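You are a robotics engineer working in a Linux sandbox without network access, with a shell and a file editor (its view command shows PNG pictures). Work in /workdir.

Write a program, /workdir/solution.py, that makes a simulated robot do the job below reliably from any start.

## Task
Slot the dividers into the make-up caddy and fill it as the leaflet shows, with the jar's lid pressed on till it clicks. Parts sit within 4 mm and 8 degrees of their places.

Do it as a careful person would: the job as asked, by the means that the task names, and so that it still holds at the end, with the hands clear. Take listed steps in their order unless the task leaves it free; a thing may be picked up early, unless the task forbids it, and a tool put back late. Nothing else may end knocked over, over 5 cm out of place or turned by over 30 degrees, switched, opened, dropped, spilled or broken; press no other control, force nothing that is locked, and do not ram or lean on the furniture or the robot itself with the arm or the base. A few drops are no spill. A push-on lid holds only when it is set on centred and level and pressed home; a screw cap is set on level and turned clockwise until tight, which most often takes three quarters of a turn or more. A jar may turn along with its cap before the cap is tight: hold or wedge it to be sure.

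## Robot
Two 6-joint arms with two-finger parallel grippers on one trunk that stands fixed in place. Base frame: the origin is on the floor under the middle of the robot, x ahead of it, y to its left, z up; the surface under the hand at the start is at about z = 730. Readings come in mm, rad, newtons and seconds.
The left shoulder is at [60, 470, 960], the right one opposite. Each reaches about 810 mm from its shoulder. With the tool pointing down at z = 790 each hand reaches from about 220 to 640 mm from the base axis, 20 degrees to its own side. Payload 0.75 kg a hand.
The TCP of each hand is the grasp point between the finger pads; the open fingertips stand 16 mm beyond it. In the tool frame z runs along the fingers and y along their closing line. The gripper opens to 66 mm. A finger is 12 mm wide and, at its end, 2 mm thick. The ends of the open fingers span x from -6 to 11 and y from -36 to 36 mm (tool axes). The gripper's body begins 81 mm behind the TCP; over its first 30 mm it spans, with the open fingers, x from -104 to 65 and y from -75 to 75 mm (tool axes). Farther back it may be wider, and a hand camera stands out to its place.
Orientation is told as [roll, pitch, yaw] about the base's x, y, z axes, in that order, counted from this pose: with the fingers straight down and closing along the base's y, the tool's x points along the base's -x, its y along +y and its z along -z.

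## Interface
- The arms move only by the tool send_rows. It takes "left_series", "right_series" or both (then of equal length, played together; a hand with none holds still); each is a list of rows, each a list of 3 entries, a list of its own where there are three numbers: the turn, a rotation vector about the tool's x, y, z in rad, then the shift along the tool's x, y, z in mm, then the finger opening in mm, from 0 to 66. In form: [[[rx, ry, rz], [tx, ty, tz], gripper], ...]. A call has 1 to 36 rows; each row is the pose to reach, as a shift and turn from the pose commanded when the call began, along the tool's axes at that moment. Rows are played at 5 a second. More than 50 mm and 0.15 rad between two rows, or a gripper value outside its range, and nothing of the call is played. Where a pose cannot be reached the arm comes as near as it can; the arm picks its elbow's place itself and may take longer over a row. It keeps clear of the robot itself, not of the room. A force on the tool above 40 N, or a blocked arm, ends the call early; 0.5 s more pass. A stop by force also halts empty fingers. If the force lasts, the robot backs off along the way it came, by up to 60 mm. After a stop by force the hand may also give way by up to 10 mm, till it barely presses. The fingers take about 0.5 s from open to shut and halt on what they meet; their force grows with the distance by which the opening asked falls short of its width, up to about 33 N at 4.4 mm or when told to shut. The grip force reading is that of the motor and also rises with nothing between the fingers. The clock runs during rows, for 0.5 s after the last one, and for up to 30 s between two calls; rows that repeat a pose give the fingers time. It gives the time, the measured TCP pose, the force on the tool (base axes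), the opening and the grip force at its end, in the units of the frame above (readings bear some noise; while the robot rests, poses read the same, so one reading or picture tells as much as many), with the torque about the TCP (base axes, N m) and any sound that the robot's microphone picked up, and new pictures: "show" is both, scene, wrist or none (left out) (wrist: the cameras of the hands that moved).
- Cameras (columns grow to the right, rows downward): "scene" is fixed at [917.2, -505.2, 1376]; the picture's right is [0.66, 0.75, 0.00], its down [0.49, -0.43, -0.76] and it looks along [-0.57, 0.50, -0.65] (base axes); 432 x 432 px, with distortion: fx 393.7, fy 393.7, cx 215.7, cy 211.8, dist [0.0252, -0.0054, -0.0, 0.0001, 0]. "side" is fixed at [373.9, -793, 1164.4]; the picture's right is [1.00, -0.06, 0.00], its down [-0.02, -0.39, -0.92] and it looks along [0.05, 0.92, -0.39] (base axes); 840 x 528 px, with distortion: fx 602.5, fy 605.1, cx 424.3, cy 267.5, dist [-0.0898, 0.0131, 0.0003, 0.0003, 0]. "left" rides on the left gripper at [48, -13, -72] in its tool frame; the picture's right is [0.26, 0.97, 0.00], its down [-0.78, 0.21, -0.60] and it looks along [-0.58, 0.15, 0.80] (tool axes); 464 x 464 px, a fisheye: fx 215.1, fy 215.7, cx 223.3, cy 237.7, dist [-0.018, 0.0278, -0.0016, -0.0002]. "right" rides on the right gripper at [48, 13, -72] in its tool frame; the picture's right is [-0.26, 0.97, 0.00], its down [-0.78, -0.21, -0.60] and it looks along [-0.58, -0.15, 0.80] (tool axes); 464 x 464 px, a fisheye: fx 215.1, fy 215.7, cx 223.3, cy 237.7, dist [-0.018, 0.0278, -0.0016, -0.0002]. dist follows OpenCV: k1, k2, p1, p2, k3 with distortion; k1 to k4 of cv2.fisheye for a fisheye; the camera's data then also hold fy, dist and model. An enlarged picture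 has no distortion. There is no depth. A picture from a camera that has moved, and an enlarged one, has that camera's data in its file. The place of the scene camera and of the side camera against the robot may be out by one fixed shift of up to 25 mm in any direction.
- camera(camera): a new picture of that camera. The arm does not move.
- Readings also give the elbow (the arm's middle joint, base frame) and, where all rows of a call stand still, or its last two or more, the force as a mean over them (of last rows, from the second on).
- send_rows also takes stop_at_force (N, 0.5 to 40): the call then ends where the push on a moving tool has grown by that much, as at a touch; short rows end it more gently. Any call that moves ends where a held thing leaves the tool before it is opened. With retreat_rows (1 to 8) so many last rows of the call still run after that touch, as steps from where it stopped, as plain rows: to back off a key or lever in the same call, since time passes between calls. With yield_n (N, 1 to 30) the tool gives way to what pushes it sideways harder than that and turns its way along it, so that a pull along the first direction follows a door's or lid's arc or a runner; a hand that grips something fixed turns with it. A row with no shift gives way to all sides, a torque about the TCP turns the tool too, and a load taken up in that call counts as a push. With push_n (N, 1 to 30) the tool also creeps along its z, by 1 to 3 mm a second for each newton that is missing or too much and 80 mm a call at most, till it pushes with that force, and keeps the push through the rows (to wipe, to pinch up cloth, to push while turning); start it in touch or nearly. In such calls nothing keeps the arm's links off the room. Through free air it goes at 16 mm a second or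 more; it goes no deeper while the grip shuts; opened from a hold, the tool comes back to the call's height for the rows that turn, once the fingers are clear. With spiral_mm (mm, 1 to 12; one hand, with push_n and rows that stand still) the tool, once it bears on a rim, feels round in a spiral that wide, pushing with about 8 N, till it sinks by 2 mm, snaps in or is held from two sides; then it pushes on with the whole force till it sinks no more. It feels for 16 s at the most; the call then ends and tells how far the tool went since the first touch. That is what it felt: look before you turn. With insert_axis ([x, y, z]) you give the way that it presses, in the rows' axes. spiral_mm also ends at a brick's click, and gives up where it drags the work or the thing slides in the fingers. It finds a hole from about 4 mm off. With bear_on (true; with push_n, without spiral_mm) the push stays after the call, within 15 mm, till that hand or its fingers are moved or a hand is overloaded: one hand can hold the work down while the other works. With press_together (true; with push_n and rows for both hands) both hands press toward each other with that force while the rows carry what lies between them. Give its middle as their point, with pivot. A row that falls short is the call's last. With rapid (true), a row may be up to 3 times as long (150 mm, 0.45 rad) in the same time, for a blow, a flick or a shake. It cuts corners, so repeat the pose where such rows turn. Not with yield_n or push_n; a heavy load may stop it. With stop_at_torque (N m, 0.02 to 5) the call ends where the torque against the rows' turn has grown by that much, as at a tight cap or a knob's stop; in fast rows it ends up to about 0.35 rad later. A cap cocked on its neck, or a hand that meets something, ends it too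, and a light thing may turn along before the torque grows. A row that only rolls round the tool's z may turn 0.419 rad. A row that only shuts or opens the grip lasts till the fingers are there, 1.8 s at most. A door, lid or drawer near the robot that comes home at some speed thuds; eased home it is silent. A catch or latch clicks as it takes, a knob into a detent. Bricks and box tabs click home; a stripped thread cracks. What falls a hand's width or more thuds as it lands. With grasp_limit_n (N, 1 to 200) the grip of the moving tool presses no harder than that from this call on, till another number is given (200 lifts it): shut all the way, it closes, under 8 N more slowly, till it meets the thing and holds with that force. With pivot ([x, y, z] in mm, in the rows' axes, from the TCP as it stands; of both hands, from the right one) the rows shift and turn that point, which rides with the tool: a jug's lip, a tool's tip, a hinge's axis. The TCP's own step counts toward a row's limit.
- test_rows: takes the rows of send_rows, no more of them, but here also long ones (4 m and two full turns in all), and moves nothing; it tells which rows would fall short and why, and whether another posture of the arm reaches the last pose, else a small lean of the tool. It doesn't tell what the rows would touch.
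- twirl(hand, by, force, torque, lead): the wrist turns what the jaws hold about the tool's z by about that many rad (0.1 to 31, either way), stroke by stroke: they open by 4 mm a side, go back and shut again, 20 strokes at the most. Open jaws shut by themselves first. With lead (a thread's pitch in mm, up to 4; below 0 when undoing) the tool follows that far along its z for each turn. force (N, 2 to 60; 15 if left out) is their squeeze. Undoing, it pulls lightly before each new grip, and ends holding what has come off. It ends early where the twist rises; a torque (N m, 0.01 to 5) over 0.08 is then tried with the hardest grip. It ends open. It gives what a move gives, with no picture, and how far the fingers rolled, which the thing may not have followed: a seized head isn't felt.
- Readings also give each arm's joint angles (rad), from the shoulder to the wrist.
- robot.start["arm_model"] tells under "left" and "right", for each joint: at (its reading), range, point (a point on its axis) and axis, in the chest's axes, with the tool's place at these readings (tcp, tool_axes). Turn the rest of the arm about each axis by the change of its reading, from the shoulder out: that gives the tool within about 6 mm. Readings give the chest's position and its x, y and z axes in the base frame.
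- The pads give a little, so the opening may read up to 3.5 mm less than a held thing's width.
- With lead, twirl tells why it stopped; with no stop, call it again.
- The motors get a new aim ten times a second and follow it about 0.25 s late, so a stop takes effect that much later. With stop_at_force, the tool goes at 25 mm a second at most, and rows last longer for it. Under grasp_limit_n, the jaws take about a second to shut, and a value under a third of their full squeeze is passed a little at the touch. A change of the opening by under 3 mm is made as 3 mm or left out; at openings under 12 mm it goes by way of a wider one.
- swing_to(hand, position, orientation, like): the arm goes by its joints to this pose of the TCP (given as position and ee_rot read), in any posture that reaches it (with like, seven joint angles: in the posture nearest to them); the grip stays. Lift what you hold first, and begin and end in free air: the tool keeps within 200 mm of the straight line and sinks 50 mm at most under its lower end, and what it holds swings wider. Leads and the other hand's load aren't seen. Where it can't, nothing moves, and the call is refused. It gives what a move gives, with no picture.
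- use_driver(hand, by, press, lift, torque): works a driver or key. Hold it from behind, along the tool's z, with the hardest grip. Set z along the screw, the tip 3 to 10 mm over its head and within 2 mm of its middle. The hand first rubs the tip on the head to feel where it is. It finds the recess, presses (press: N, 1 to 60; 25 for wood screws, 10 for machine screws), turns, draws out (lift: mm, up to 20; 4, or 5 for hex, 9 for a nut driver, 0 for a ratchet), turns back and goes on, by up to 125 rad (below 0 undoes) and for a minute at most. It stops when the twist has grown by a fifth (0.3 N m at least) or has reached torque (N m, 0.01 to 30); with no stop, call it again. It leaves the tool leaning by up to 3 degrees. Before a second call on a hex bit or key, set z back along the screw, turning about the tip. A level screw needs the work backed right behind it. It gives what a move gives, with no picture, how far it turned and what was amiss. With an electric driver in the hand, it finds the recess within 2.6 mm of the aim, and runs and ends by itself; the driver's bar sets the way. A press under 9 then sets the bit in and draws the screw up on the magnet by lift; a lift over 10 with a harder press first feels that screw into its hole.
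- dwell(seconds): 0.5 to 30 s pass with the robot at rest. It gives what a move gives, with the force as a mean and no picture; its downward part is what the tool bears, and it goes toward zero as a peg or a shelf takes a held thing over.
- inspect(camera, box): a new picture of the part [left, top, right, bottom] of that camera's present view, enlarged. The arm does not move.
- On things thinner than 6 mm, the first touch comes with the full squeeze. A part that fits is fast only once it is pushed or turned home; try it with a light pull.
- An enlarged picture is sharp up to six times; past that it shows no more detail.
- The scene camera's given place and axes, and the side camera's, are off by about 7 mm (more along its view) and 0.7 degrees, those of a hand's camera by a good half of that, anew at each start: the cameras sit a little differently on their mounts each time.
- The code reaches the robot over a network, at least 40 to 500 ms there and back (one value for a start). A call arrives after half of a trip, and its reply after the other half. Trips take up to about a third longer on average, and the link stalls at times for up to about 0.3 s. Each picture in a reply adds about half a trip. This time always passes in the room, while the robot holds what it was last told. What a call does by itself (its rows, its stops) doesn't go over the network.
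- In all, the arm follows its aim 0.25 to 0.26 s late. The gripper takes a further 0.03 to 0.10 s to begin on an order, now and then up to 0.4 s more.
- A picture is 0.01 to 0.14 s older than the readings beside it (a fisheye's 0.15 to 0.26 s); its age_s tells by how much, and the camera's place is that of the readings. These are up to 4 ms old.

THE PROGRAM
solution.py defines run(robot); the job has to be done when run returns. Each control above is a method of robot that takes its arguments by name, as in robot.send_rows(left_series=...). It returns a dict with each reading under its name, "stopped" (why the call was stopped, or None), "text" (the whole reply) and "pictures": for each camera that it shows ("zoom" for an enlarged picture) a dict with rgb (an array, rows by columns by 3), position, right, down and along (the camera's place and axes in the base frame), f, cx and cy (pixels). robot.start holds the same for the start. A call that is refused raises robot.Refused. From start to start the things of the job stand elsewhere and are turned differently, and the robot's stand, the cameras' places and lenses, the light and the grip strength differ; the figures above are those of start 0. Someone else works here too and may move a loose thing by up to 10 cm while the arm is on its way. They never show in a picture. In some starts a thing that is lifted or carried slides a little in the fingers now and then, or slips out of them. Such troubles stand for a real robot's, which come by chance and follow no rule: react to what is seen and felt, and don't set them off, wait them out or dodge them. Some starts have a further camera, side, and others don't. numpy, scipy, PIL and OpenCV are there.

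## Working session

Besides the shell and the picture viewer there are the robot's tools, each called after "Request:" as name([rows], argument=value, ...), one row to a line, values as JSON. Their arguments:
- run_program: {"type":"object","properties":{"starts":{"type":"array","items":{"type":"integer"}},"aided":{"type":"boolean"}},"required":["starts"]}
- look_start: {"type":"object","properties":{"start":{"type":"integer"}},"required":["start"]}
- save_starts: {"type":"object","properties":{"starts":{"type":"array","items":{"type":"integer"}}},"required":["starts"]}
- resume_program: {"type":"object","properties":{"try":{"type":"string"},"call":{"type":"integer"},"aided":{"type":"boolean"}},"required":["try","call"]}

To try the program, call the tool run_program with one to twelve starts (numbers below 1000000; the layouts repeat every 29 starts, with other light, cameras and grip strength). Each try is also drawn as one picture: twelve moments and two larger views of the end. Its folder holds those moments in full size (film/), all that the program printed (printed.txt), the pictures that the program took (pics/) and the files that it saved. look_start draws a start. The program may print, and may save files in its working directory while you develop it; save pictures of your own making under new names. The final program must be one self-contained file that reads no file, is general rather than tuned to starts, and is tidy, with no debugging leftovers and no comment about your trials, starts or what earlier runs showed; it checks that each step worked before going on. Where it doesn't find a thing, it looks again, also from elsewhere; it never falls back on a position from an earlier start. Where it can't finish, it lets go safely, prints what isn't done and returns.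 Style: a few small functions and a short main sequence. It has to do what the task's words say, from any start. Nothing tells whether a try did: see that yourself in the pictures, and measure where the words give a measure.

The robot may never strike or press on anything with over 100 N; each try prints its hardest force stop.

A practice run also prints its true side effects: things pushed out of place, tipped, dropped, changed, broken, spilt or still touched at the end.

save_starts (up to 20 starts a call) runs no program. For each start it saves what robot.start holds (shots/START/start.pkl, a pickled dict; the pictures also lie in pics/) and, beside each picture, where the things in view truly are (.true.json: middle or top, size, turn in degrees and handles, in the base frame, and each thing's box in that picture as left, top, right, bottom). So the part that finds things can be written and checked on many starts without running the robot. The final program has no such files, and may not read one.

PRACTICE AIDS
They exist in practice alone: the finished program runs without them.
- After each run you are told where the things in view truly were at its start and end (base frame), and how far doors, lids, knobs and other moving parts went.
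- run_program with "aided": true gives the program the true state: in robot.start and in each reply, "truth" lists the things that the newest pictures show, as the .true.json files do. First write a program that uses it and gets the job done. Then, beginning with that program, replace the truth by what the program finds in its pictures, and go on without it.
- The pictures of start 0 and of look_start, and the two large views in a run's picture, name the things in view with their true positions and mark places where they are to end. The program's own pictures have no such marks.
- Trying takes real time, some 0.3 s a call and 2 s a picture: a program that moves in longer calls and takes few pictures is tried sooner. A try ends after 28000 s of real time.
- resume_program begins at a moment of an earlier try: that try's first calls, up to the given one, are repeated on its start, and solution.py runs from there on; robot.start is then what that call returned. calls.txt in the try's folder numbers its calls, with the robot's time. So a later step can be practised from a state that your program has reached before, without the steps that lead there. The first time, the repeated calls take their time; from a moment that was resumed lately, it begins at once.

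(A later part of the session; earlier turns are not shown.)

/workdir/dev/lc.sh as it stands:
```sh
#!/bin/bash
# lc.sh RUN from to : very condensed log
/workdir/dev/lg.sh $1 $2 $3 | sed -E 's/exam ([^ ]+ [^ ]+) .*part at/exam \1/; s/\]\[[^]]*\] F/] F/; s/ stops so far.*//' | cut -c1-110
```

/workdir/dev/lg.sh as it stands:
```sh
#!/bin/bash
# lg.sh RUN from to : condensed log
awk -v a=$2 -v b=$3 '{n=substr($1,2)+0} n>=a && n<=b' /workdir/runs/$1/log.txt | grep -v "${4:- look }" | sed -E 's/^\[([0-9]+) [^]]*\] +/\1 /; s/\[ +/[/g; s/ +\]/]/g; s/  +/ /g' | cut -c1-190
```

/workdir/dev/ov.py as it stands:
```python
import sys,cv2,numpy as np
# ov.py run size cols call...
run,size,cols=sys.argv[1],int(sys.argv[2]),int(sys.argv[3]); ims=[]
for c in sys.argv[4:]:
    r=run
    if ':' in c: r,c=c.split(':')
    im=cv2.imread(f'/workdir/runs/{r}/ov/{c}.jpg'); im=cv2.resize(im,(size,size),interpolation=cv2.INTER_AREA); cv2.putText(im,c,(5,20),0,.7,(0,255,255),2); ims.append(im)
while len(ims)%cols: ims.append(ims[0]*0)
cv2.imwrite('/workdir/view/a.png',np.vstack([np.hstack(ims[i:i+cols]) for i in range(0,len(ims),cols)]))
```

```bash
cd /workdir; cat src/b_parts.py src/c_vision.py
```

```text
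# ---------------------------------------------------------------- the kit

PURPLE, BEECH, PINE, WALNUT = (172, 149, 186), (240, 200, 150), (240, 195, 130), (160, 100, 68)
WHITE, BLACK, GREY, GOLD, RED = (255, 245, 248), (28, 24, 26), (112, 105, 100), (210, 140, 50), (220, 55, 45)
MINT, TEAL, YELLOW, PINK = (188, 215, 196), (80, 192, 198), (250, 195, 70), (235, 140, 160)
BLUE, SKY, COPPER, SILVER, OAK = (108, 168, 235), (185, 208, 245), (205, 110, 75), (235, 226, 232), (215, 150, 95)
ROSE, LACQUER = (300, 200, 212), (48, 39, 40)
LID = np.array([(28, 0), (28, 11.5), (26.5, 13), (9, 13), (9, 25), (7, 27)])
JAR = lathe(WHITE, (25.5, 0), (27, 1.5), (27, 24)) + lathe(SKY, (27, 24), (27, 48)) + lathe(WHITE, (27, 48), (27, 52))
WELLS = [(14.5, 14.5), (-14.5, 14.5), (14.5, -14.5), (-14.5, -14.5)]

SHAPES = {
    "table": [box((-700, 700), (-200, 560), (-40, -10), BEECH)],
    "trunk": [box((-200, 178), (-610, 610), (775, 833), (60, 60, 60))],
    "board": [box((-360, 360), (-160, 160), (-10, -0.2), BEECH), box((-358, 358), (-158, 158), (-0.2, 0), PURPLE)],
    "socket": [Drum(14, 0, 14, 35, OAK, 325, 115)],
    "rack": [box((x + 3.2 * s, x + 9 * s), (y - 8, y + 8), (0, 12), OAK)
             for x in (-218, -268, -318) for y in (-55, 55) for s in (-1, 1)],
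    "leaflet": [Block([(x, y + d, z) for x in (-210, 210) for y, z in ((0, 0), (140, 263)) for d in (0, 3)], WHITE)],
    "tray": [box((-112, 112), (-68, 68), (0, 6), (245, 210, 148))]
    + [box((-120, 120), (68 * s, 76 * s), (0, 32), PINE) for s in (-1, 1)]
    + [box((112 * s, 120 * s), (-68, 68), (0, 32), PINE) for s in (-1, 1)],
    "short divider": [box((-71, 71), (-2.5, 2.5), (0, 18), WALNUT)]
    + [box((3.5 * s, 71 * s), (-2.5, 2.5), (18, 36), WALNUT) for s in (-1, 1)],
    "handle divider": [box(xs, (-3, 3), (0, 18), WALNUT) for xs in ((-115, -41), (-35, 35), (41, 115))]
    + [box((-115, 115), (-3, 3), (18, 36), WALNUT),
       plate([(-60, 36), (60, 36), (46, 62), (-46, 62)], (-3, 3), WALNUT),
       plate([(-46, 82), (46, 82), (46, 90), (40, 96), (-40, 96), (-46, 90)], (-3, 3), WALNUT)]
    + [box((34 * s, 46 * s), (-3, 3), (62, 82), WALNUT) for s in (-1, 1)],
    "cotton pad jar": JAR + lathe(WHITE, (24.9, 52), (24.9, 58)) + lathe((218, 210, 210), (21.9, 58), (21.9, 58.05)),
    "toner bottle": lathe(TEAL, (25.5, 0), (27, 1.5), (27, 88), (13, 98)) + lathe(WHITE, (13, 98), (13, 116.5), (11.5, 118)),
    "brush stand": lathe((150, 180, 155), (27, 0), (28, 1), (28, 53)) + lathe(MINT, (28, 53), (25, 56))
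    + lathe((40, 65, 45), (7, 56), (7, 56.1)),
    "jar lid": lathe(BLUE, *LID),
    "closed jar": JAR + lathe(BLUE, *LID + (0, 52.5)),
    "blusher brush": lathe(ROSE, (6, 0), (6, 78)) + lathe(COPPER, (6.2, 78), (7.4, 100))
    + lathe((130, 80, 55), (7.4, 100), (13, 118), (10.5, 130), (5, 135)),
    "cold cream jar": lathe(PINK, (25, 0), (27.2, 2), (27.2, 42)) + lathe(SILVER, (27.5, 42), (27.5, 56), (25.5, 58)),
    "cologne bottle": lathe(YELLOW, (23.5, 0), (26, 2.5), (26, 14)) + lathe(WHITE, (26, 14), (26, 40.3))
    + lathe(YELLOW, (26, 40.3), (26, 49.5), (20.5, 57.5), (8.5, 60), (8.5, 63)) + lathe(BLACK, (13, 62.5), (13, 82), (11, 84)),
    "lipstick holder": [box((-29, 29), (-29, 29), (0, 52), WHITE)]
    + [Drum(10.7, 52, 10.7, 52.05, GREY, x, y) for x, y in WELLS],
    "gold lipstick": lathe(LACQUER, (10, 0), (10, 30)) + lathe(RED, (10, 30), (10, 34))
    + lathe(GOLD, (10, 34), (10, 68.5), (8.5, 70)),
}
STABLE = [name for name in SHAPES if "divider" not in name and name != "blusher brush"]


def spins(name):
    """The turns about its own axis that leave a thing's shape the same."""
    count = {"leaflet": 1, "tray": 2, "short divider": 2, "handle divider": 2, "lipstick holder": 4}.get(name, 48)
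    return turn(z=np.arange(count) * 2 * np.pi / count)


def fingers(opening):
    """The pointed ends of both fingers, in the tool frame."""
    corners = [*itertools.product((-1.7, 8.2), (0.2, 2), [15.9]), *itertools.product((-19, 18.3), (4.8, 23.3), [-34])]
    return [Block([(x, s * (y + opening / 2), z) for x, y, z in corners], BLACK) for s in (-1, 1)]


def palm(opening, side):
    """The rest of the gripper, in the tool frame."""
    knuckle = [(-21, -33), (20, -33), (26, -42), (26, -52), (19, -70), (-21, -70), (-29, -52), (-29, -42)]
    return [plate(knuckle, (s * (opening / 2 + 5), s * (opening / 2 + 29)), BLACK) for s in (-1, 1)] + [
        box((-28, 28), (-76, 76), (-97, -70), BLACK), box((-36, 26), (-26, 26), (-215, -97), BLACK),
        plate([(-36, -105), (-36, -135), (-75, -135), (-115, -114), (-104, -92)], (-22, 22), BLACK),
        box((28, 65), (side * -26, 0), (-94, -69), BLACK)]


# ---------------------------------------------------------------- fitting shapes to pictures

TONES = np.array([[0.2, 0.35, 0.1], [0.8, -0.8, 0.0], [0.4, 0.4, -0.8]], np.float32)
SHADOWS = (0.68, 1, 1.47)


class Match(namedtuple("Match", "share count cov")):
    """The share of a body's edges that a fit has found, their number, and the body's new covariance."""

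    @property
    def worth(self):
        return self.share * min(self.count / 70, 1)


def brightened(rgb):
    gain = 225 / max(np.percentile(rgb[::4, ::4], 99), 10)
    return rgb if gain < 1.2 else cv2.bilateralFilter(cv2.convertScaleAbs(rgb, alpha=gain), 7, 9 * gain, 2)


class View:
    """A picture, its lens, the camera's believed pose, the things that ride in its frame, and the side light."""

    def __init__(self, picture, at, cov, riders=(), light=(0, 0, 0)):
        self.rgb, self.pose, self.cov, self.riders, self.light = brightened(picture["rgb"]), at, cov, riders, light
        self.focal = np.array([picture["f"], picture.get("fy", picture["f"])])
        self.middle = np.array([picture["cx"], picture["cy"]]) - 0.5
        self.fisheye = picture.get("model") == "fisheye"
        self.angles = np.linspace(0, 1.45, 3000)
        self.radii = np.tan(self.angles)
        if self.fisheye:
            self.radii = self.angles * np.polyval([*picture["dist"][::-1], 1], self.angles ** 2)

    def project(self, points):
        local = (points - self.pose[:3, 3]) @ self.pose[:3, :3]
        off = np.hypot(local[..., 0], local[..., 1]) + 1e-9
        radius = np.interp(np.arctan2(off, local[..., 2]), self.angles, self.radii)
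        return self.middle + self.focal * local[..., :2] * (radius / off)[..., None]

    def rays(self, pixels):
        flat = (pixels - self.middle) / self.focal
        angle = np.interp(norm(flat, axis=-1, keepdims=True), self.radii, self.angles)
        return np.concatenate([unit(flat) * np.sin(angle), np.cos(angle)], -1) @ self.pose[:3, :3].T

    def shows(self, pixels, margin=4):
        size = np.array(self.rgb.shape[1::-1])
        inside = ((pixels > margin) & (pixels < size - 1 - margin)).all(-1)
        return inside & (norm(pixels - self.middle, axis=-1) < 1.12 * self.focal[0] - margin) if self.fisheye else inside

    def sample(self, image, pixels):
        return cv2.remap(image, pixels.astype(np.float32), None, cv2.INTER_LINEAR, borderMode=cv2.BORDER_REPLICATE)

    def surfaces(self, things, pixels):
        things = things + [rider.moved(self.pose @ rider.pose) for rider in self.riders]
        return trace(things, self.pose[:3, 3], self.rays(pixels.reshape(-1, 2)))

    def shaded(self, colours, normals):
        return np.minimum(colours * (0.59 + 0.41 * normals @ UP + (normals @ self.light).clip(0))[..., None], 255)

    def expect(self, things, pixels):
        """The depth, shaded colour and solid that each pixel should show."""
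        depth, colours, normals, which = self.surfaces(things, pixels)
        return depth, self.shaded(colours, normals), which


def side_light(views, things):
    """The direction and strength of the light that falls on upright faces from one side."""
    pixels, samples = vector(*np.mgrid[0:len(views[0].rgb):3, 0:len(views[0].rgb):3]), []
    for view in views:
        _, colours, normals, _ = view.surfaces(things, pixels)
        brightness = view.sample(view.rgb, pixels).sum(-1).ravel() / colours.sum(1)
        pale = view.shows(pixels).ravel() & (colours.sum(1) > 300)
        if pale.any():
            samples += list(np.c_[normals[:, :2], brightness / np.median(brightness[pale])][pale & (normals[:, 2] < 0.2)])
    x, y, brightness = np.reshape(samples, (-1, 3)).T
    return np.linalg.lstsq(vector(x, y, 1), brightness, rcond=None)[0] * (2, 2, 0)


class Edges:
    """The edges that some things should show in a view, and the picture's contrast across each."""

    def __init__(self, view, things, others, reach):
        eye, pieces = view.pose[:3, 3], []
        for index, thing in enumerate(things):
            local_eye = apply(inverse(thing.pose), eye)
            step = max(5 * norm(local_eye - thing.middle) / view.focal[0], thing.radius / 25)
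            for solid in thing.solids:
                local, tangents = solid.outline(local_eye, step)
                pieces.append((local, apply(thing.pose, local), tangents @ thing.pose[:3, :3].T,
                               np.full(len(local), index), np.full(len(local), id(solid))))
        local, points, tangents, owner, solid = (np.concatenate(part) for part in zip(*pieces))
        pixels = view.project(points)
        across = unit(view.project(points + 0.2 * tangents) - pixels)[:, ::-1] * (1, -1)
        keep = np.flatnonzero(view.shows(pixels))
        probes = pixels[keep] + np.array([0, -0.8, 0.8])[:, None, None] * across[keep]
        depth, colour, which = view.expect(things + others, probes)
        colour, which = colour.reshape(3, -1, 3), which.reshape(3, -1)
        change = (colour[2] - colour[1]) @ TONES.T
        seen = ((depth[:len(keep)] > norm(points[keep] - eye, axis=1) - 1) & (norm(change, axis=1) > 32)
                & (which[1:] == solid[keep]).any(0))
        keep = keep[seen]
        self.view, self.local, self.owner = view, local[keep], owner[keep]
        self.pixels, self.across = pixels[keep], across[keep]
        self.grain = 0.3 * view.focal[0] / norm(points[keep] - eye, axis=1)
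        mirrors = [id(solid) for thing in things for solid in thing.solids if solid.colour == SILVER]
        changes = (colour[2, seen] - np.multiply.outer(SHADOWS, colour[1, seen])) @ TONES.T
        self.find_peaks(unit(changes), np.isin(solid[keep], mirrors), reach)

    def find_peaks(self, expected, mirrored, reach):
        """Finds, across each edge, the colour steps of the expected kind; on bare metal, of any kind."""
        steps = np.arange(-reach - 2, reach + 2.1, 0.5)
        self.places, self.strength = np.zeros((2, len(mirrored), len(steps) - 6))
        if not len(mirrored):
            return
        spots = self.pixels[:, None] + steps[:, None] * self.across[:, None]
        along, image = self.across[:, None, ::-1] * (1, -1), self.view.rgb.astype(np.float32)
        profile = sum(self.view.sample(image, spots + k * along) for k in (-1.2, 0, 1.2)) @ TONES.T / 3
        slope = (profile[:, 4:] + profile[:, 3:-1] - profile[:, 1:-3] - profile[:, :-4]) / 2
        size = norm(slope, axis=2)
        alike = np.where(mirrored[:, None], 0.7, np.einsum("nsc,knc->kns", unit(slope), expected).max(0)[:, 1:-1])
        before, here, after = size[:, :-2], size[:, 1:-1], size[:, 2:]
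        peak = (here > before) & (here >= after) & (here > 7) & (alike > 0.1) & self.view.shows(spots[:, 3:-3], 2)
        self.places = steps[3:-3] + 0.25 * peak * (after - before) / np.maximum(2 * here - before - after, 1e-6)
        self.strength = peak * (0.3 + 0.7 * alike) * here / (here + 25)

    def match(self, things, blur):
        """The edges' world points, how many pixels each is off its best peak, and that peak's weight."""
        poses = np.array([thing.pose for thing in things])[self.owner]
        points = np.einsum("nij,nj->ni", poses[:, :3, :3], self.local) + poses[:, :3, 3]
        misses = self.places - ((self.view.project(points) - self.pixels) * self.across).sum(1)[:, None]
        weights = self.strength * np.exp(-0.5 * (misses / np.hypot(blur, self.grain)[:, None]) ** 2)
        best = np.arange(len(points)), weights.argmax(1)
        return points, misses[best], weights[best]

    def equations(self, things, blur):
        """How each edge's miss changes with its thing's pose and with the camera's."""
        points, misses, weights = self.match(things, blur)
        moved = self.view.project(points[:, None] + 0.1 * np.eye(3)) - self.view.project(points)[:, None]
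        slope = 10 * np.einsum("nkc,nc->nk", moved, self.across)
        origins = np.array([thing.pose[:3, 3] for thing in things])[self.owner]
        by_thing = np.hstack([slope, np.cross(points - origins, slope)])
        by_camera = -np.hstack([slope, np.cross(points - self.view.pose[:3, 3], slope)])
        return by_thing, by_camera, misses, weights


def fit(views, things, others, blurs=(6, 2.5, 1.2)):
    """Moves cameras and things, within their covariances, till the edges agree with the pictures. Returns their matches."""
    bodies = things + views
    believed, size = [body.pose for body in bodies], 6 * len(bodies)
    prior = np.zeros((size, size))
    for i, body in enumerate(bodies):
        prior[6 * i:6 * i + 6, 6 * i:6 * i + 6] = inverse(body.cov)
    for blur in blurs:
        all_edges = [Edges(view, things, others, np.ceil(2.5 * blur)) for view in views]
        for shrink in (1, 0.85, 0.7, 0.6):
            info = prior.copy()
            pull = prior @ np.concatenate([offset(body.pose, at) for body, at in zip(bodies, believed)])
            for i, edges in enumerate(all_edges):
                by_thing, by_camera, misses, weights = edges.equations(things, blur * shrink)
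                rows = np.zeros((len(misses), len(bodies), 6))
                rows[np.arange(len(misses)), edges.owner], rows[:, len(things) + i] = by_thing, by_camera
                rows, weights = rows.reshape(-1, size), weights / np.hypot(blur * shrink, edges.grain) ** 2
                info += rows.T @ (rows * weights[:, None])
                pull += rows.T @ (weights * misses)
            for body, step in zip(bodies, np.linalg.solve(info, pull).reshape(-1, 6)):
                body.pose = nudged(body.pose, step)
    found = np.concatenate([edges.match(things, 0.9)[2] > 0.12 for edges in all_edges])
    owners = np.vstack([vector(edges.owner, len(things) + i) for i, edges in enumerate(all_edges)])
    own, cov = [found[(owners == i).any(1)] for i in range(len(bodies))], inverse(info)
    return {body: Match(own[i].sum() / (len(own[i]) + 1), len(own[i]), cov[6 * i:6 * i + 6, 6 * i:6 * i + 6])
            for i, body in enumerate(bodies)}
```

```bash
cd /workdir/dev; python t56.py 020 | cut -c1-90; python t56.py 019| cut -c1-90; python t56.py 022 | cut -c1-90; diff /tmp/src_r21/g_bench.py ../src/g_bench.py; diff /tmp/src_r21/h_skills.py ../src/h_skills.py;  diff /tmp/src_r21/e_arm.py ../src/e_arm.py; ./lg.sh 023_start333 108 165
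```

```text
020_start174  | han:eeee sta:e blu:H |
020_start175  | sho:e |
020_start177  | sho:eeeeee! | sho:e han:eee |
020_start178  | |
020_start180  | sho:e sho:ee han:eeee |
020_start181  | sho:e sho:ee han:eee |
020_start182  | han:ee |
020_start185  | sho:e |
020_start191  | sho:ee sho:e cre:! | |
020_start192  | sho:! | sho:eee! | sho:eee! | sho:! | sho:! | sho:! | sho:! | sho:! | sho:
020_start195  | |
020_start196  | sho:e |
019_start147  | sho:e han:e |
019_start150  | sho:e sta:! | |
019_start152  | sho:ee pad:! | hol:! | hol:! | hol:! | hol:! | hol:! | hol:! | hol:! | hol
019_start154  | |
019_start159  | han:e |
019_start160  | |
019_start164  | sho:eeeee |
019_start165  | |
019_start168  | pad:! | |
019_start169  | sho:e |
019_start171  | han:eeee sta:! | |
019_start172  | sho:e |
022_start277  | sho:! | sho:e han:e |
022_start290  | sho:e sho:! | han:e |
022_start293  | sho:! | |
022_start298  | han:! | han:eee |
022_start303  | sho:! | sho:e |
022_start308  | sho:! | |
022_start312  | sho:ee sho:e han:! | han:! | han:e |
022_start315  | han:! | sho:! | sho:! | han:! | han:! |
221,223c221,223
<         heading, lean = np.mgrid[-45:46:15, 30:61:15].reshape(2, -1) * DEG
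<         tools = (shift(*part.centre()) @ turn(z=np.arctan2(y, x) + heading) @ turn(y=-lean)
<                  @ shift(z=220) @ turn(y=np.pi + 12 * DEG) @ shift(x=-30))
---
>         heading, lean, far = np.mgrid[-45:46:15, 30:61:15, 220:341:60].reshape(3, -1)
>         tools = (shift(*part.centre()) @ turn(z=np.arctan2(y, x) + heading * DEG) @ turn(y=-lean * DEG)
>                  @ shift(z=far) @ turn(y=192 * DEG) @ shift(x=-30))
225,226c225,228
<         costs = strain(watcher, tools) + (35 - self.clearance(watcher, tools))
<         cover = self.obstacles() + [arm.body().moved(tool)]
---
>         sweep = [arm.body().moved(shift(z=height) @ tool) for height in (0, -40, 60)]
>         room = clearance(apply(tools, hand_feelers(66, 66, watcher.side)), sweep, 60.0)
>         costs = strain(watcher, tools) - self.clearance(watcher, tools) - room / 6 + far / 50
>         cover = self.obstacles() + sweep[:1]
56c56
< def squared(hold, pinch):
---
> def squared(hold, pinch, grip):
58c58
<     point, axis = apply(hold, pinch), hold[:3, 2]
---
>     point, axis = apply(hold, pinch), hold[:3, 0 if grip.edgewise else 2]
69c69
<     arm.load, arm.exit, arm.hold = part, UP, squared(hold, pinch)
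---
>     arm.load, arm.exit, arm.hold = part, UP, squared(hold, pinch, arm.grip)
200c200,202
<         return Thing("hand", fingers(self.width) + palm(self.width, self.side), self.tool())
---
>         wrist = inverse(turn(y=self.joints[4]) @ turn(z=self.joints[5]) @ shift(z=HAND))
>         forearm = Block(apply(wrist, [*itertools.product((-24, 24), (-28, 28), (-FOREARM, 20))]), BLACK)
>         return Thing("hand", fingers(self.width) + palm(self.width, self.side) + [forearm], self.tool())
110 exam 0.66/93 0.91/246 [0.8 0.2 -4.5][0.4 0.1 -0.3] part at [5. 49.8 53.8] tilt [0.6 0.] yaw 0.8
111 l 5r at [1.8 49.8 145.5] off [-1. 0. -1.1][-0.2 -0.3 0.2] F [-1.2 1.4 2.8] w 4.8
113 exam 0.59/95 0.89/245 [-0. 0.4 -0.2][0.1 0.1 0.1] part at [4.3 49.8 43.8] tilt [-0.2 0.1] yaw 1.1
114 l 9r at [2.5 50.5 148.1] off [-0.2 0.6 1.3][0.2 0.2 0.2] F [1.1 -0.7 3.3] w 4.8
115 l 9r at [2.9 50.1 146.3] off [0.2 0.3 -0.5][0.1 -0.2 -0.1] F [1.4 -0.8 3.4] w 4.8
116 l 9r at [2.9 50.1 147.1] off [0.2 0.2 0.3][-0.2 -0.1 0.2] F [2.3 -0.4 3.] w 4.8
117 l 4r at [3. 50. 138.] off [0.3 0.1 0.1][-0.1 -0.2 -0.1] F [1.6 -1.5 3.9] w 4.8
119 exam 0.57/95 0.90/228 [0. 0.4 -0.1][0.2 -0. 0.] part at [5.4 50.1 36.1] tilt [-0.2 -0.1] yaw 0.7
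120 l 4r at [1.9 50.8 131.5] off [-0.8 0.9 3.6][0.2 -0.4 -0.1] F [0. 1.3 6.4] w 5.1
121 l 3r at [-1.2 51.2 126.9] off [-3.9 1.4 -1.][-0. -0.1 0.1] F [0.8 2.5 6.9] w 5.1
123 exam 0.45/92 0.90/211 [4.2 -0.5 -0.1][-0.2 -2.9 -0.3] part at [5.2 50.5 24.9] tilt [-3. 0.2] yaw 0.5
123 ENTER False
124 l 7r at [3.4 50.5 153.4] off [-0.4 0.7 -0.7][0.2 0.3 -0.2] F [2. -1.1 -5.5] w 4.8
125 l 6r at [3.9 48.9 147.3] off [0.2 -0.9 0.2][-0. -0.3 0.2] F [0.9 0. 3.4] w 4.8
127 exam 0.65/96 0.92/249 [0.6 -0. 0.4][-0.1 -0.5 0.3] part at [6.2 48.9 45.6] tilt [-0.8 0.1] yaw 1.2
128 l 9r at [4.3 49.8 147.5] off [0.2 -0.1 0.6][-0. 0. 0.2] F [-0.3 0.2 2.9] w 4.8
129 l 4r at [4.5 49.4 138.1] off [0.4 -0.5 0.2][-0.1 -0.1 -0.3] F [1.3 -1. 3.7] w 4.8
131 exam 0.65/95 0.90/230 [0.2 0.7 0.][0.2 -0. 0.1] part at [5.9 49.9 36.3] tilt [-0.1 -0.1] yaw 0.7
132 l 4r at [2.8 51.4 130.8] off [-1.3 1.5 3.][0.2 -0.2 0.] F [0.2 2.3 5.9] w 5.1
133 l 3r at [0.1 51.4 126.5] off [-3.9 1.5 -1.4][0.1 0.1 0.1] F [-3.5 5.5 6.7] w 5.1
135 exam 0.45/96 0.89/212 [4.6 -0.5 0.1][-0.2 -3.2 -0.3] part at [5.6 51. 24.7] tilt [-3.1 0.1] yaw 0.7
135 ENTER False
136 l 8r at [6.1 51. 156.6] off [0.8 1.1 2.6][0.3 -0.1 -0.3] F [-9.3 8.5 -2.7] w 4.8
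137 l 7r at [5.2 48.6 143.5] off [-0.1 -1.3 -3.5][-0.3 0.2 0.1] F [-1.7 1.6 1.1] w 4.8
138 l 9r at [4.9 49.7 145.8] off [-0.4 -0.2 -1.3][-0.1 0.2 0.2] F [1.2 -2.2 3.] w 4.8
140 exam 0.64/98 0.92/247 [1.1 0.3 0.1][0.2 -0.8 0.2] part at [5.6 49.9 43.9] tilt [-0.5 -0.1] yaw 1.3
141 l 6r at [5.8 50.6 147.3] off [-0.3 0.4 0.5][0.1 -0.2 -0.] F [1.3 -1.1 3.4] w 4.8
142 l 9r at [5. 49.8 145.5] off [-1. -0.4 -1.3][-0.1 0.3 0.1] F [-1.2 1.4 2.] w 4.8
143 l 9r at [6. 49.8 146.5] off [-0.1 -0.3 -0.2][-0.1 -0. -0.1] F [2. -1. 2.7] w 4.8
144 l 4r at [6.2 50.2 139.2] off [0.2 0.1 1.4][-0.1 0. -0.1] F [1.4 -0.7 3.5] w 4.8
146 exam 0.62/99 0.91/231 [0.1 0.3 0.2][0.1 -0. 0.] part at [6.5 50.2 37.5] tilt [0. -0.] yaw 0.7
147 l 4r at [3.9 52. 129.3] off [-2.2 1.7 1.7][0.1 0.2 0.2] F [3.2 0.8 6.6] w 5.1
149 exam 0.39/98 0.92/215 [2.7 -0.3 -0.1][-0.1 -1.8 -0.1] part at [6.4 51.7 27.6] tilt [-1.7 0.] yaw 0.8
149 ENTER False
150 l 7r at [6.6 51.8 153.5] off [-0.2 1.6 -0.2][0. -0. 0.4] F [0.3 0.1 -5.9] w 4.8
151 l 6r at [6.8 48.3 144.7] off [-0. -1.9 -2.][0.1 0.2 -0.2] F [3.7 -2.3 2.5] w 4.8
153 exam 0.71/95 0.94/249 [0.2 -0.2 0.][-0.2 0. 0.1] part at [6.2 48.2 43.] tilt [0.3 0.] yaw 0.6
154 l 9r at [6.5 50.1 147.9] off [-0.2 -0.3 1.3][-0.1 -0.2 -0.2] F [2. -0.7 3.3] w 4.8
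155 l 9r at [7. 50.4 146.] off [0.3 0. -0.7][0.1 0.2 0.] F [-5.8 5.6 -0.5] w 4.8
156 l 4r at [7.8 50.4 138.7] off [1.1 -0. 1.1][0.2 -0.2 -0.2] F [0.9 -1.2 3.2] w 4.8
158 exam 0.41/100 0.92/225 [-0.6 0.5 -5.4][0.5 0.1 0.] part at [7.4 51.2 31.7] tilt [-0.1 -0.7] yaw 0.6
159 l 4r at [6.8 52.9 138.5] off [-0.4 2.2 5.2][0.3 -0.5 0.1] F [-12.6 10.7 1.1] w 4.8
160 l 3r at [7.1 53.5 138.5] off [-0.1 2.9 5.3][0.3 -0.4 0.1] F [-0.4 2.1 5.4] w 4.8
162 exam 0.37/103 0.87/220 [-0. -1.2 -2.][-1. -0.7 -0.] part at [7.3 52.4 29.3] tilt [-1.1 0.7] yaw 0.9
162 ENTER False
163 l 7r at [7.7 51.3 160.5] off [-1. 1.3 -0.4][-0.3 -0.1 0.2] F [0.8 0. -5.1] w 4.8
164 l 6r at [9.4 49.9 154.8] off [0.8 -0.1 0.8][0.2 0. -0.] F [1.7 -1.1 3.1] w 4.8
```

```bash
cd /workdir/dev; grep -n "TROUBLE\|MOVE\|PRACTICE\|DROP" ../runs/023_start334/log.txt | cut -c1-150 | head -20; cat x_drop2.py; ./lc.sh 023_start334 95 135
```

```text
52:[37 112s c65] MOVE short divider to tray
132:[99 253s c74] MOVE short divider to tray
146:[112 293s c74] TROUBLE stopped in row 1 (left hand): the force on the tool passed its limit at 49 N (the readings are from after the stop); the co
170:[133 338s c93] MOVE short divider to tray
220:[171 423s c99] MOVE handle divider to tray
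226:[176 440s c100] TROUBLE stopped in row 5 (left hand): the force on the tool passed its limit at 52 N (the readings are from after the stop); the c
249:[196 483s c117] MOVE handle divider to tray
253:[198 503s c118] TROUBLE the handle divider is not where it was
277:[218 546s c133] MOVE handle divider to tray
416:[325 742s c151] MOVE toner bottle to tray
463:[360 815s c157] MOVE cotton pad jar to tray
508:[393 881s c163] MOVE brush stand to tray
566:[435 970s c190] MOVE jar lid to cotton pad jar
578:[444 997s c191] DROP at [274.7  11.7 216.1]
579:[444 997s c191] TROUBLE practice drop
606:[468 1052s c207] MOVE jar lid to cotton pad jar
652:[503 1136s c213] MOVE blusher brush to brush stand
718:[554 1232s c222] MOVE lipstick holder to tray
730:[563 1260s c224] DROP at [-72.2   8.8 252.3]
731:[563 1260s c224] TROUBLE practice drop

# practice: lets three parts fall while they travel
_follow,_send=Arm.follow,Arm.send
class Drop: rng=None; todo=None; now=False
def follow(arm,path,pace):
    if Drop.rng is None:
        Drop.rng=np.random.default_rng(int(arm.robot.start['pictures']['scene']['rgb'].sum())); Drop.todo=list(Drop.rng.choice(LOOSE[:8]+['blusher brush'],3,replace=False))
    Drop.now=pace==FAST and arm.load and arm.load.name in Drop.todo and Dev.bench.task.base.name!='board'
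    _follow(arm,path,pace)
def send(arm,commands):
    if not Drop.now: return _send(arm,commands)
    Drop.now=False; Drop.todo.remove(arm.load.name); k=min(Drop.rng.integers(4,13),len(commands)-3); robot=arm.robot
    class R:
        Refused=robot.Refused
        def send_rows(**kw): return robot.send_rows(**{n:[[a,b,g if i<k else float(arm.grip.opening)] for i,(a,b,g) in enumerate(rows)] for n,rows in kw.items()})
    arm.robot=R
    try: _send(arm,commands[:k+3])
    finally: arm.robot=robot
    arm.aim=arm.joints; say('DROP at',arm.tool()[:3,3]); print('drop',arm.load.name,arm.tool()[:3,3]); raise Trouble('practice drop')
Arm.follow,Arm.send=follow,send
95 exam 0.42/95 0.91/103 [39. 46.4 6.2] tilt [0.8 0.1] yaw 90.1
95 HOME True
96 l 3r at [41.9 28.2 36.9] off [0.9 1.2 1.1] F [-1.7 0.7 3.] w 20.0
97 l 9r at [42.4 27.6 76.4] off [1.3 -0.6 -0.5] F [0. -1.3 -5.3] w 20.0
99 exam 0.43/158 0.95/111 [38.9 46.3 6.2] tilt [1.4 0.] yaw 90.0
99 DONE short divider in tray [0.7 -0.6 -0.] tray [0.8 45.5]
99 MOVE short divider to tray
99 grasp short divider cost 2.6 left Grip(x=-16, z=22, width=5, opening=20, edgewise=False) lean 0
100 r 28r at [521.9 -128.8 288.2] off [0.4 -0.4 -1.8] F [6.1 2.3 2.9] w 65.9
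101 l 36r at [-190.8 25.5 354.3] off [78.1 38.8 262.3] F [9.8 -6.2 5.8] w 20.0
102 l 26r at [-269. -13.6 93.4] off [-0.1 -0.3 1.4] F [1.5 -0.1 3.9] w 20.0
104 l 6r at [-267. -14.1 72.6] off [1.4 -1. 0.6] F [2.3 -1.7 3.9] w 20.0
105 l 8r at [-267.5 -13.6 71.4] off [0.9 -0.5 -0.6] F [2.1 -1.7 4.3] w 20.0
106 l 7r at [-268.3 -14.4 34.2] off [0.2 -1.2 2.2] F [-5.7 1.1 16.2] w 20.0
108 l 7r at [-268.3 -12.2 34.6] off [0. 1.2 2.6] F [0.3 -4. 22.3] w 20.0
109 l 7r at [-266.8 -11.1 34.7] off [1.5 2.3 2.7] F [-0.7 -2.9 31.4] w 20.0
110 l 7r at [-267. -12. 34.6] off [1.4 1.4 2.6] F [-0.5 -2.5 30.1] w 20.0
111 l 7r at [-267.2 -11.5 34.5] off [1.1 1.8 2.5] F [0.8 -3.9 38.7] w 20.0
112 TROUBLE stopped in row 1 (left hand): the force on the tool passed its limit at 49 N (the readings are fro
113 l 3r at [-270.8 -11.4 34.4] off [-0.4 0.1 -0.] F [2.2 -1.8 5.5] w 4.1
114 l 3r at [-270.9 -11.2 34.5] off [-0.5 0.3 0.1] F [1.2 -0.9 4.7] w 20.0
115 l 10r at [-270.4 -9.8 96.6] off [0.5 1.4 2.2] F [2.4 -1.6 -4.9] w 20.0
116 l 12r at [-312.9 -59.4 271.] off [-1.8 0.9 1.] F [7.5 -4.2 0.7] w 65.9
118 l 12r at [-317.5 134. 237.3] off [1.5 -0. -2.7] F [-10. 2.6 -3.3] w 65.9
120 l 13r at [-97. 140.9 239.2] off [-1.3 0.8 -0.8] F [-14.6 11.5 -4.3] w 65.9
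122 l 12r at [-90.4 -39.5 237.3] off [-0.4 -0.5 -2.7] F [5.7 -6.5 1.2] w 65.9
124 l 16r at [-376.9 -79.2 294.2] off [0.4 2.1 4.2] F [4. -2. 1.3] w 65.9
125 r 12r at [323.5 -54.9 268.7] off [0.1 2.4 -1.3] F [-6.1 -5. -3.6] w 65.9
127 r 12r at [327.3 141.5 243.4] off [-3.5 -0.6 3.4] F [-9.1 -4.4 -2.2] w 65.9
129 r 13r at [166.3 89.9 224.2] off [0.7 1. -2.5] F [-7.6 -8. -5.2] w 65.9
131 r 12r at [118.7 -54.2 234.8] off [0.6 0.8 -5.2] F [3.1 4.5 -1.5] w 65.9
133 r 22r at [522.5 -128.1 291.1] off [1. 0.2 1.1] F [5.4 0.2 3.2] w 65.9
133 SURVEY lost [] short[39 45 6] short[-268 0 0] handl[-320 0 0] blush[326 116 0] toner[170 110 0] stand[-232
133 PLAN short handl toner pad stand lid blush holde cream colog gold gold gold gold short:3.2 handl:1.7 toner
133 MOVE short divider to tray
133 grasp short divider cost 3.3 left Grip(x=-16, z=22, width=5, opening=20, edgewise=False) lean 0
134 l 17r at [-270.9 -15.4 78.9] off [-2.7 -2.6 -3.1] F [0.8 -2.4 5.6] w 19.6
```

```bash
cd /workdir/dev; ./lg.sh 023_start334 133 133 | cut -c1-400 | head -3; grep "SURVEY" ../runs/023_start334/log.txt | head -3 | cut -c1-500; ./lc.sh 023_start334 134 142; ./lc.sh 023_start334 171 178;  ./lc.sh 023_start334 196 199; ./lc.sh 023_start334 218 226; python ov.py 023_start334 700 2 103 107 174 198
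```

```text
133 r 22r at [522.5 -128.1 291.1] off [1. 0.2 1.1][0.2 1.1 0.] F [5.4 0.2 3.2] w 65.9 stops so far: 1, the hardest at 49 N
133 SURVEY lost [] short[39 45 6] short[-268 0 0] handl[-320 0 0] blush[326 116 0] toner[170 110 0] stand[-232 160 -1]t20 lid[276 10 0] holde[-153 -114 0] pad[194 0 0] cream[189 -130 0] colo
133 PLAN short handl toner pad stand lid blush holde cream colog gold gold gold gold short:3.2 handl:1.7 toner:2.4 pad:3.8 stand:2.0 lid:2.2 blush:5.2 holde:3.5 cream:2.0 colog:2.2 gold:1.5 
[37 112s c48] SURVEY lost [] short[-218    0    0] short[-268    0    0] handl[-319    0    0] blush[325 116   0] toner[170 110   0] stand[-232  160   -1]t21 lid[275  10   0] holde[-153 -114    0] pad[194   0   0] cream[ 189 -130    0] colog[306 -96   0] gold[ -58 -114    0] gold[ 120 -103    0] gold[  5 172 -10] gold[-180  -40    0] leafl[ 12 232 -10] tray[ 0 45  0]
[133 338s c77] SURVEY lost [] short[39 45  6] short[-268    0    0] handl[-320    0    0] blush[326 116   0] toner[170 110   0] stand[-232  160   -1]t20 lid[276  10   0] holde[-153 -114    0] pad[194   0   0] cream[ 189 -130    0] colog[306 -96   0] gold[ -58 -114    0] gold[ 119 -103    0] gold[  5 172 -10] gold[-180  -41    0] leafl[ 12 232 -10] tray[ 1 45  0]
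[196 483s c102] SURVEY lost [] short[42 49  6] short[-34  49   6] handl[-321    0    0] blush[325 116   0] toner[170 110   0] stand[-232  160   -1]t20 lid[275  10   0] holde[-153 -114    0] pad[194   0   0] cream[ 189 -130    0] colog[306 -96   0] gold[ -58 -114    0] gold[ 120 -104    0] gold[  5 172 -10] gold[-181  -40    0] leafl[ 12 232 -10] tray[ 4 49  0]
134 l 17r at [-270.9 -15.4 78.9] off [-2.7 -2.6 -3.1] F [0.8 -2.4 5.6] w 19.6
136 l 6r at [-267.4 -11.9 71.1] off [0.3 1. -0.9] F [2.2 -0.6 5.1] w 19.6
137 l 7r at [-267.2 -13.7 34.5] off [0.5 -0.8 2.5] F [-2. -0.5 17.] w 19.6
139 l 7r at [-267.2 -11.9 34.7] off [0.8 0.7 2.7] F [-0.1 -2.9 26.1] w 19.6
140 l 3r at [-270.7 -11.9 34.2] off [-2.8 0.7 2.2] F [-3.4 3.9 27.6] w 4.1
141 l 9r at [-270.8 -11.3 80.3] off [-0. 0.6 -3.9] F [-1.1 0.9 -7.9] w 4.1
141 next goal cost 0.8 [-37.1 45.4 6.]
142 l 27r at [-39.3 33.9 80.9] off [-2.2 0.8 -5.7] F [2.6 -2.2 3.6] w 4.1
171 exam 0.67/103 0.78/107 [-34.4 49.7 6.1] tilt [1.4 -0.1] yaw 89.6
171 DONE short divider in tray [0.3 -0.1 -0.] tray [4. 49.4]
171 MOVE handle divider to tray
171 grasp handle divider cost 1.7 left Grip(x=0, z=87, width=6, opening=24, edgewise=False) lean 12
172 r 26r at [521. -126.9 286.4] off [-0.6 1.5 -3.6] F [4.1 0.5 0.8] w 65.9
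173 l 21r at [-320.5 2.9 140.4] off [-0.9 0.8 3.] F [1.4 0.6 4.9] w 24.1
175 l 5r at [-317.7 0.4 127.1] off [0.7 -0.8 -0.3] F [0.6 -0.9 4.9] w 24.1
176 TROUBLE stopped in row 5 (left hand): the force on the tool passed its limit at 52 N (the readings are fro
177 l 3r at [-317.6 0.9 123.8] off [0.3 -0.1 0.1] F [2.4 -1.2 0.5] w 24.1
178 l 5r at [-316.4 3.5 148.7] off [1.2 2.5 4.9] F [0.1 -0.4 -7.8] w 24.1
196 r 24r at [522.8 -124.3 294.5] off [1.2 4. 4.5] F [2.8 -0.1 1.7] w 65.9
196 SURVEY lost [] short[42 49 6] short[-34 49 6] handl[-321 0 0] blush[325 116 0] toner[170 110 0] stand[-232
196 PLAN handl toner pad stand lid blush holde cream colog gold gold gold gold handl:1.7 toner:2.4 pad:3.8 sta
196 MOVE handle divider to tray
196 grasp handle divider cost 1.8 left Grip(x=0, z=87, width=6, opening=24, edgewise=False) lean 12
197 l 12r at [-320.7 0.7 140.8] off [-0. -0.4 3.4] F [1. -1.8 5.6] w 24.4
198 TROUBLE the handle divider is not where it was
199 l 3r at [-320.9 -0.5 140.5] off [-0. -0.5 3.2] F [0.3 0.2 4.4] w 24.4
218 r 23r at [522.5 -127.8 293.4] off [1. 0.5 3.4] F [6.7 0.6 3.6] w 65.9
218 check handl [-324.3 0.6 -0.] 0.64/410
218 SURVEY lost [] short[42 49 6] short[-34 49 6] handl[-324 1 0] blush[325 116 0] toner[170 110 0] stand[-232
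218 PLAN handl toner pad stand lid blush holde cream colog gold gold gold gold handl:2.5 toner:2.4 pad:3.8 sta
218 MOVE handle divider to tray
218 grasp handle divider cost 2.0 left Grip(x=0, z=87, width=6, opening=24, edgewise=False) lean 12
219 l 12r at [-327.6 2.4 138.2] off [-3.3 1. 0.8] F [0.6 -0.1 5.5] w 24.1
221 l 5r at [-323.3 -0.9 127.5] off [1.1 -2.3 0.1] F [1.4 -2.2 4.8] w 24.1
222 l 8r at [-322.4 0.7 127.4] off [1.9 -0.8 0.] F [0.2 -1.7 5.2] w 24.1
223 l 8r at [-324.9 0.8 127.5] off [-0.6 -0.7 0.1] F [0.4 -1.6 5.7] w 24.1
224 l 5r at [-323.6 0.5 97.9] off [0.8 -1. 0.5] F [1.2 -0.6 5.5] w 24.1
226 l 3r at [-324.4 -0.3 96.4] off [1.1 -1.5 -0.4] F [0.5 -1.8 7.8] w 3.7
```

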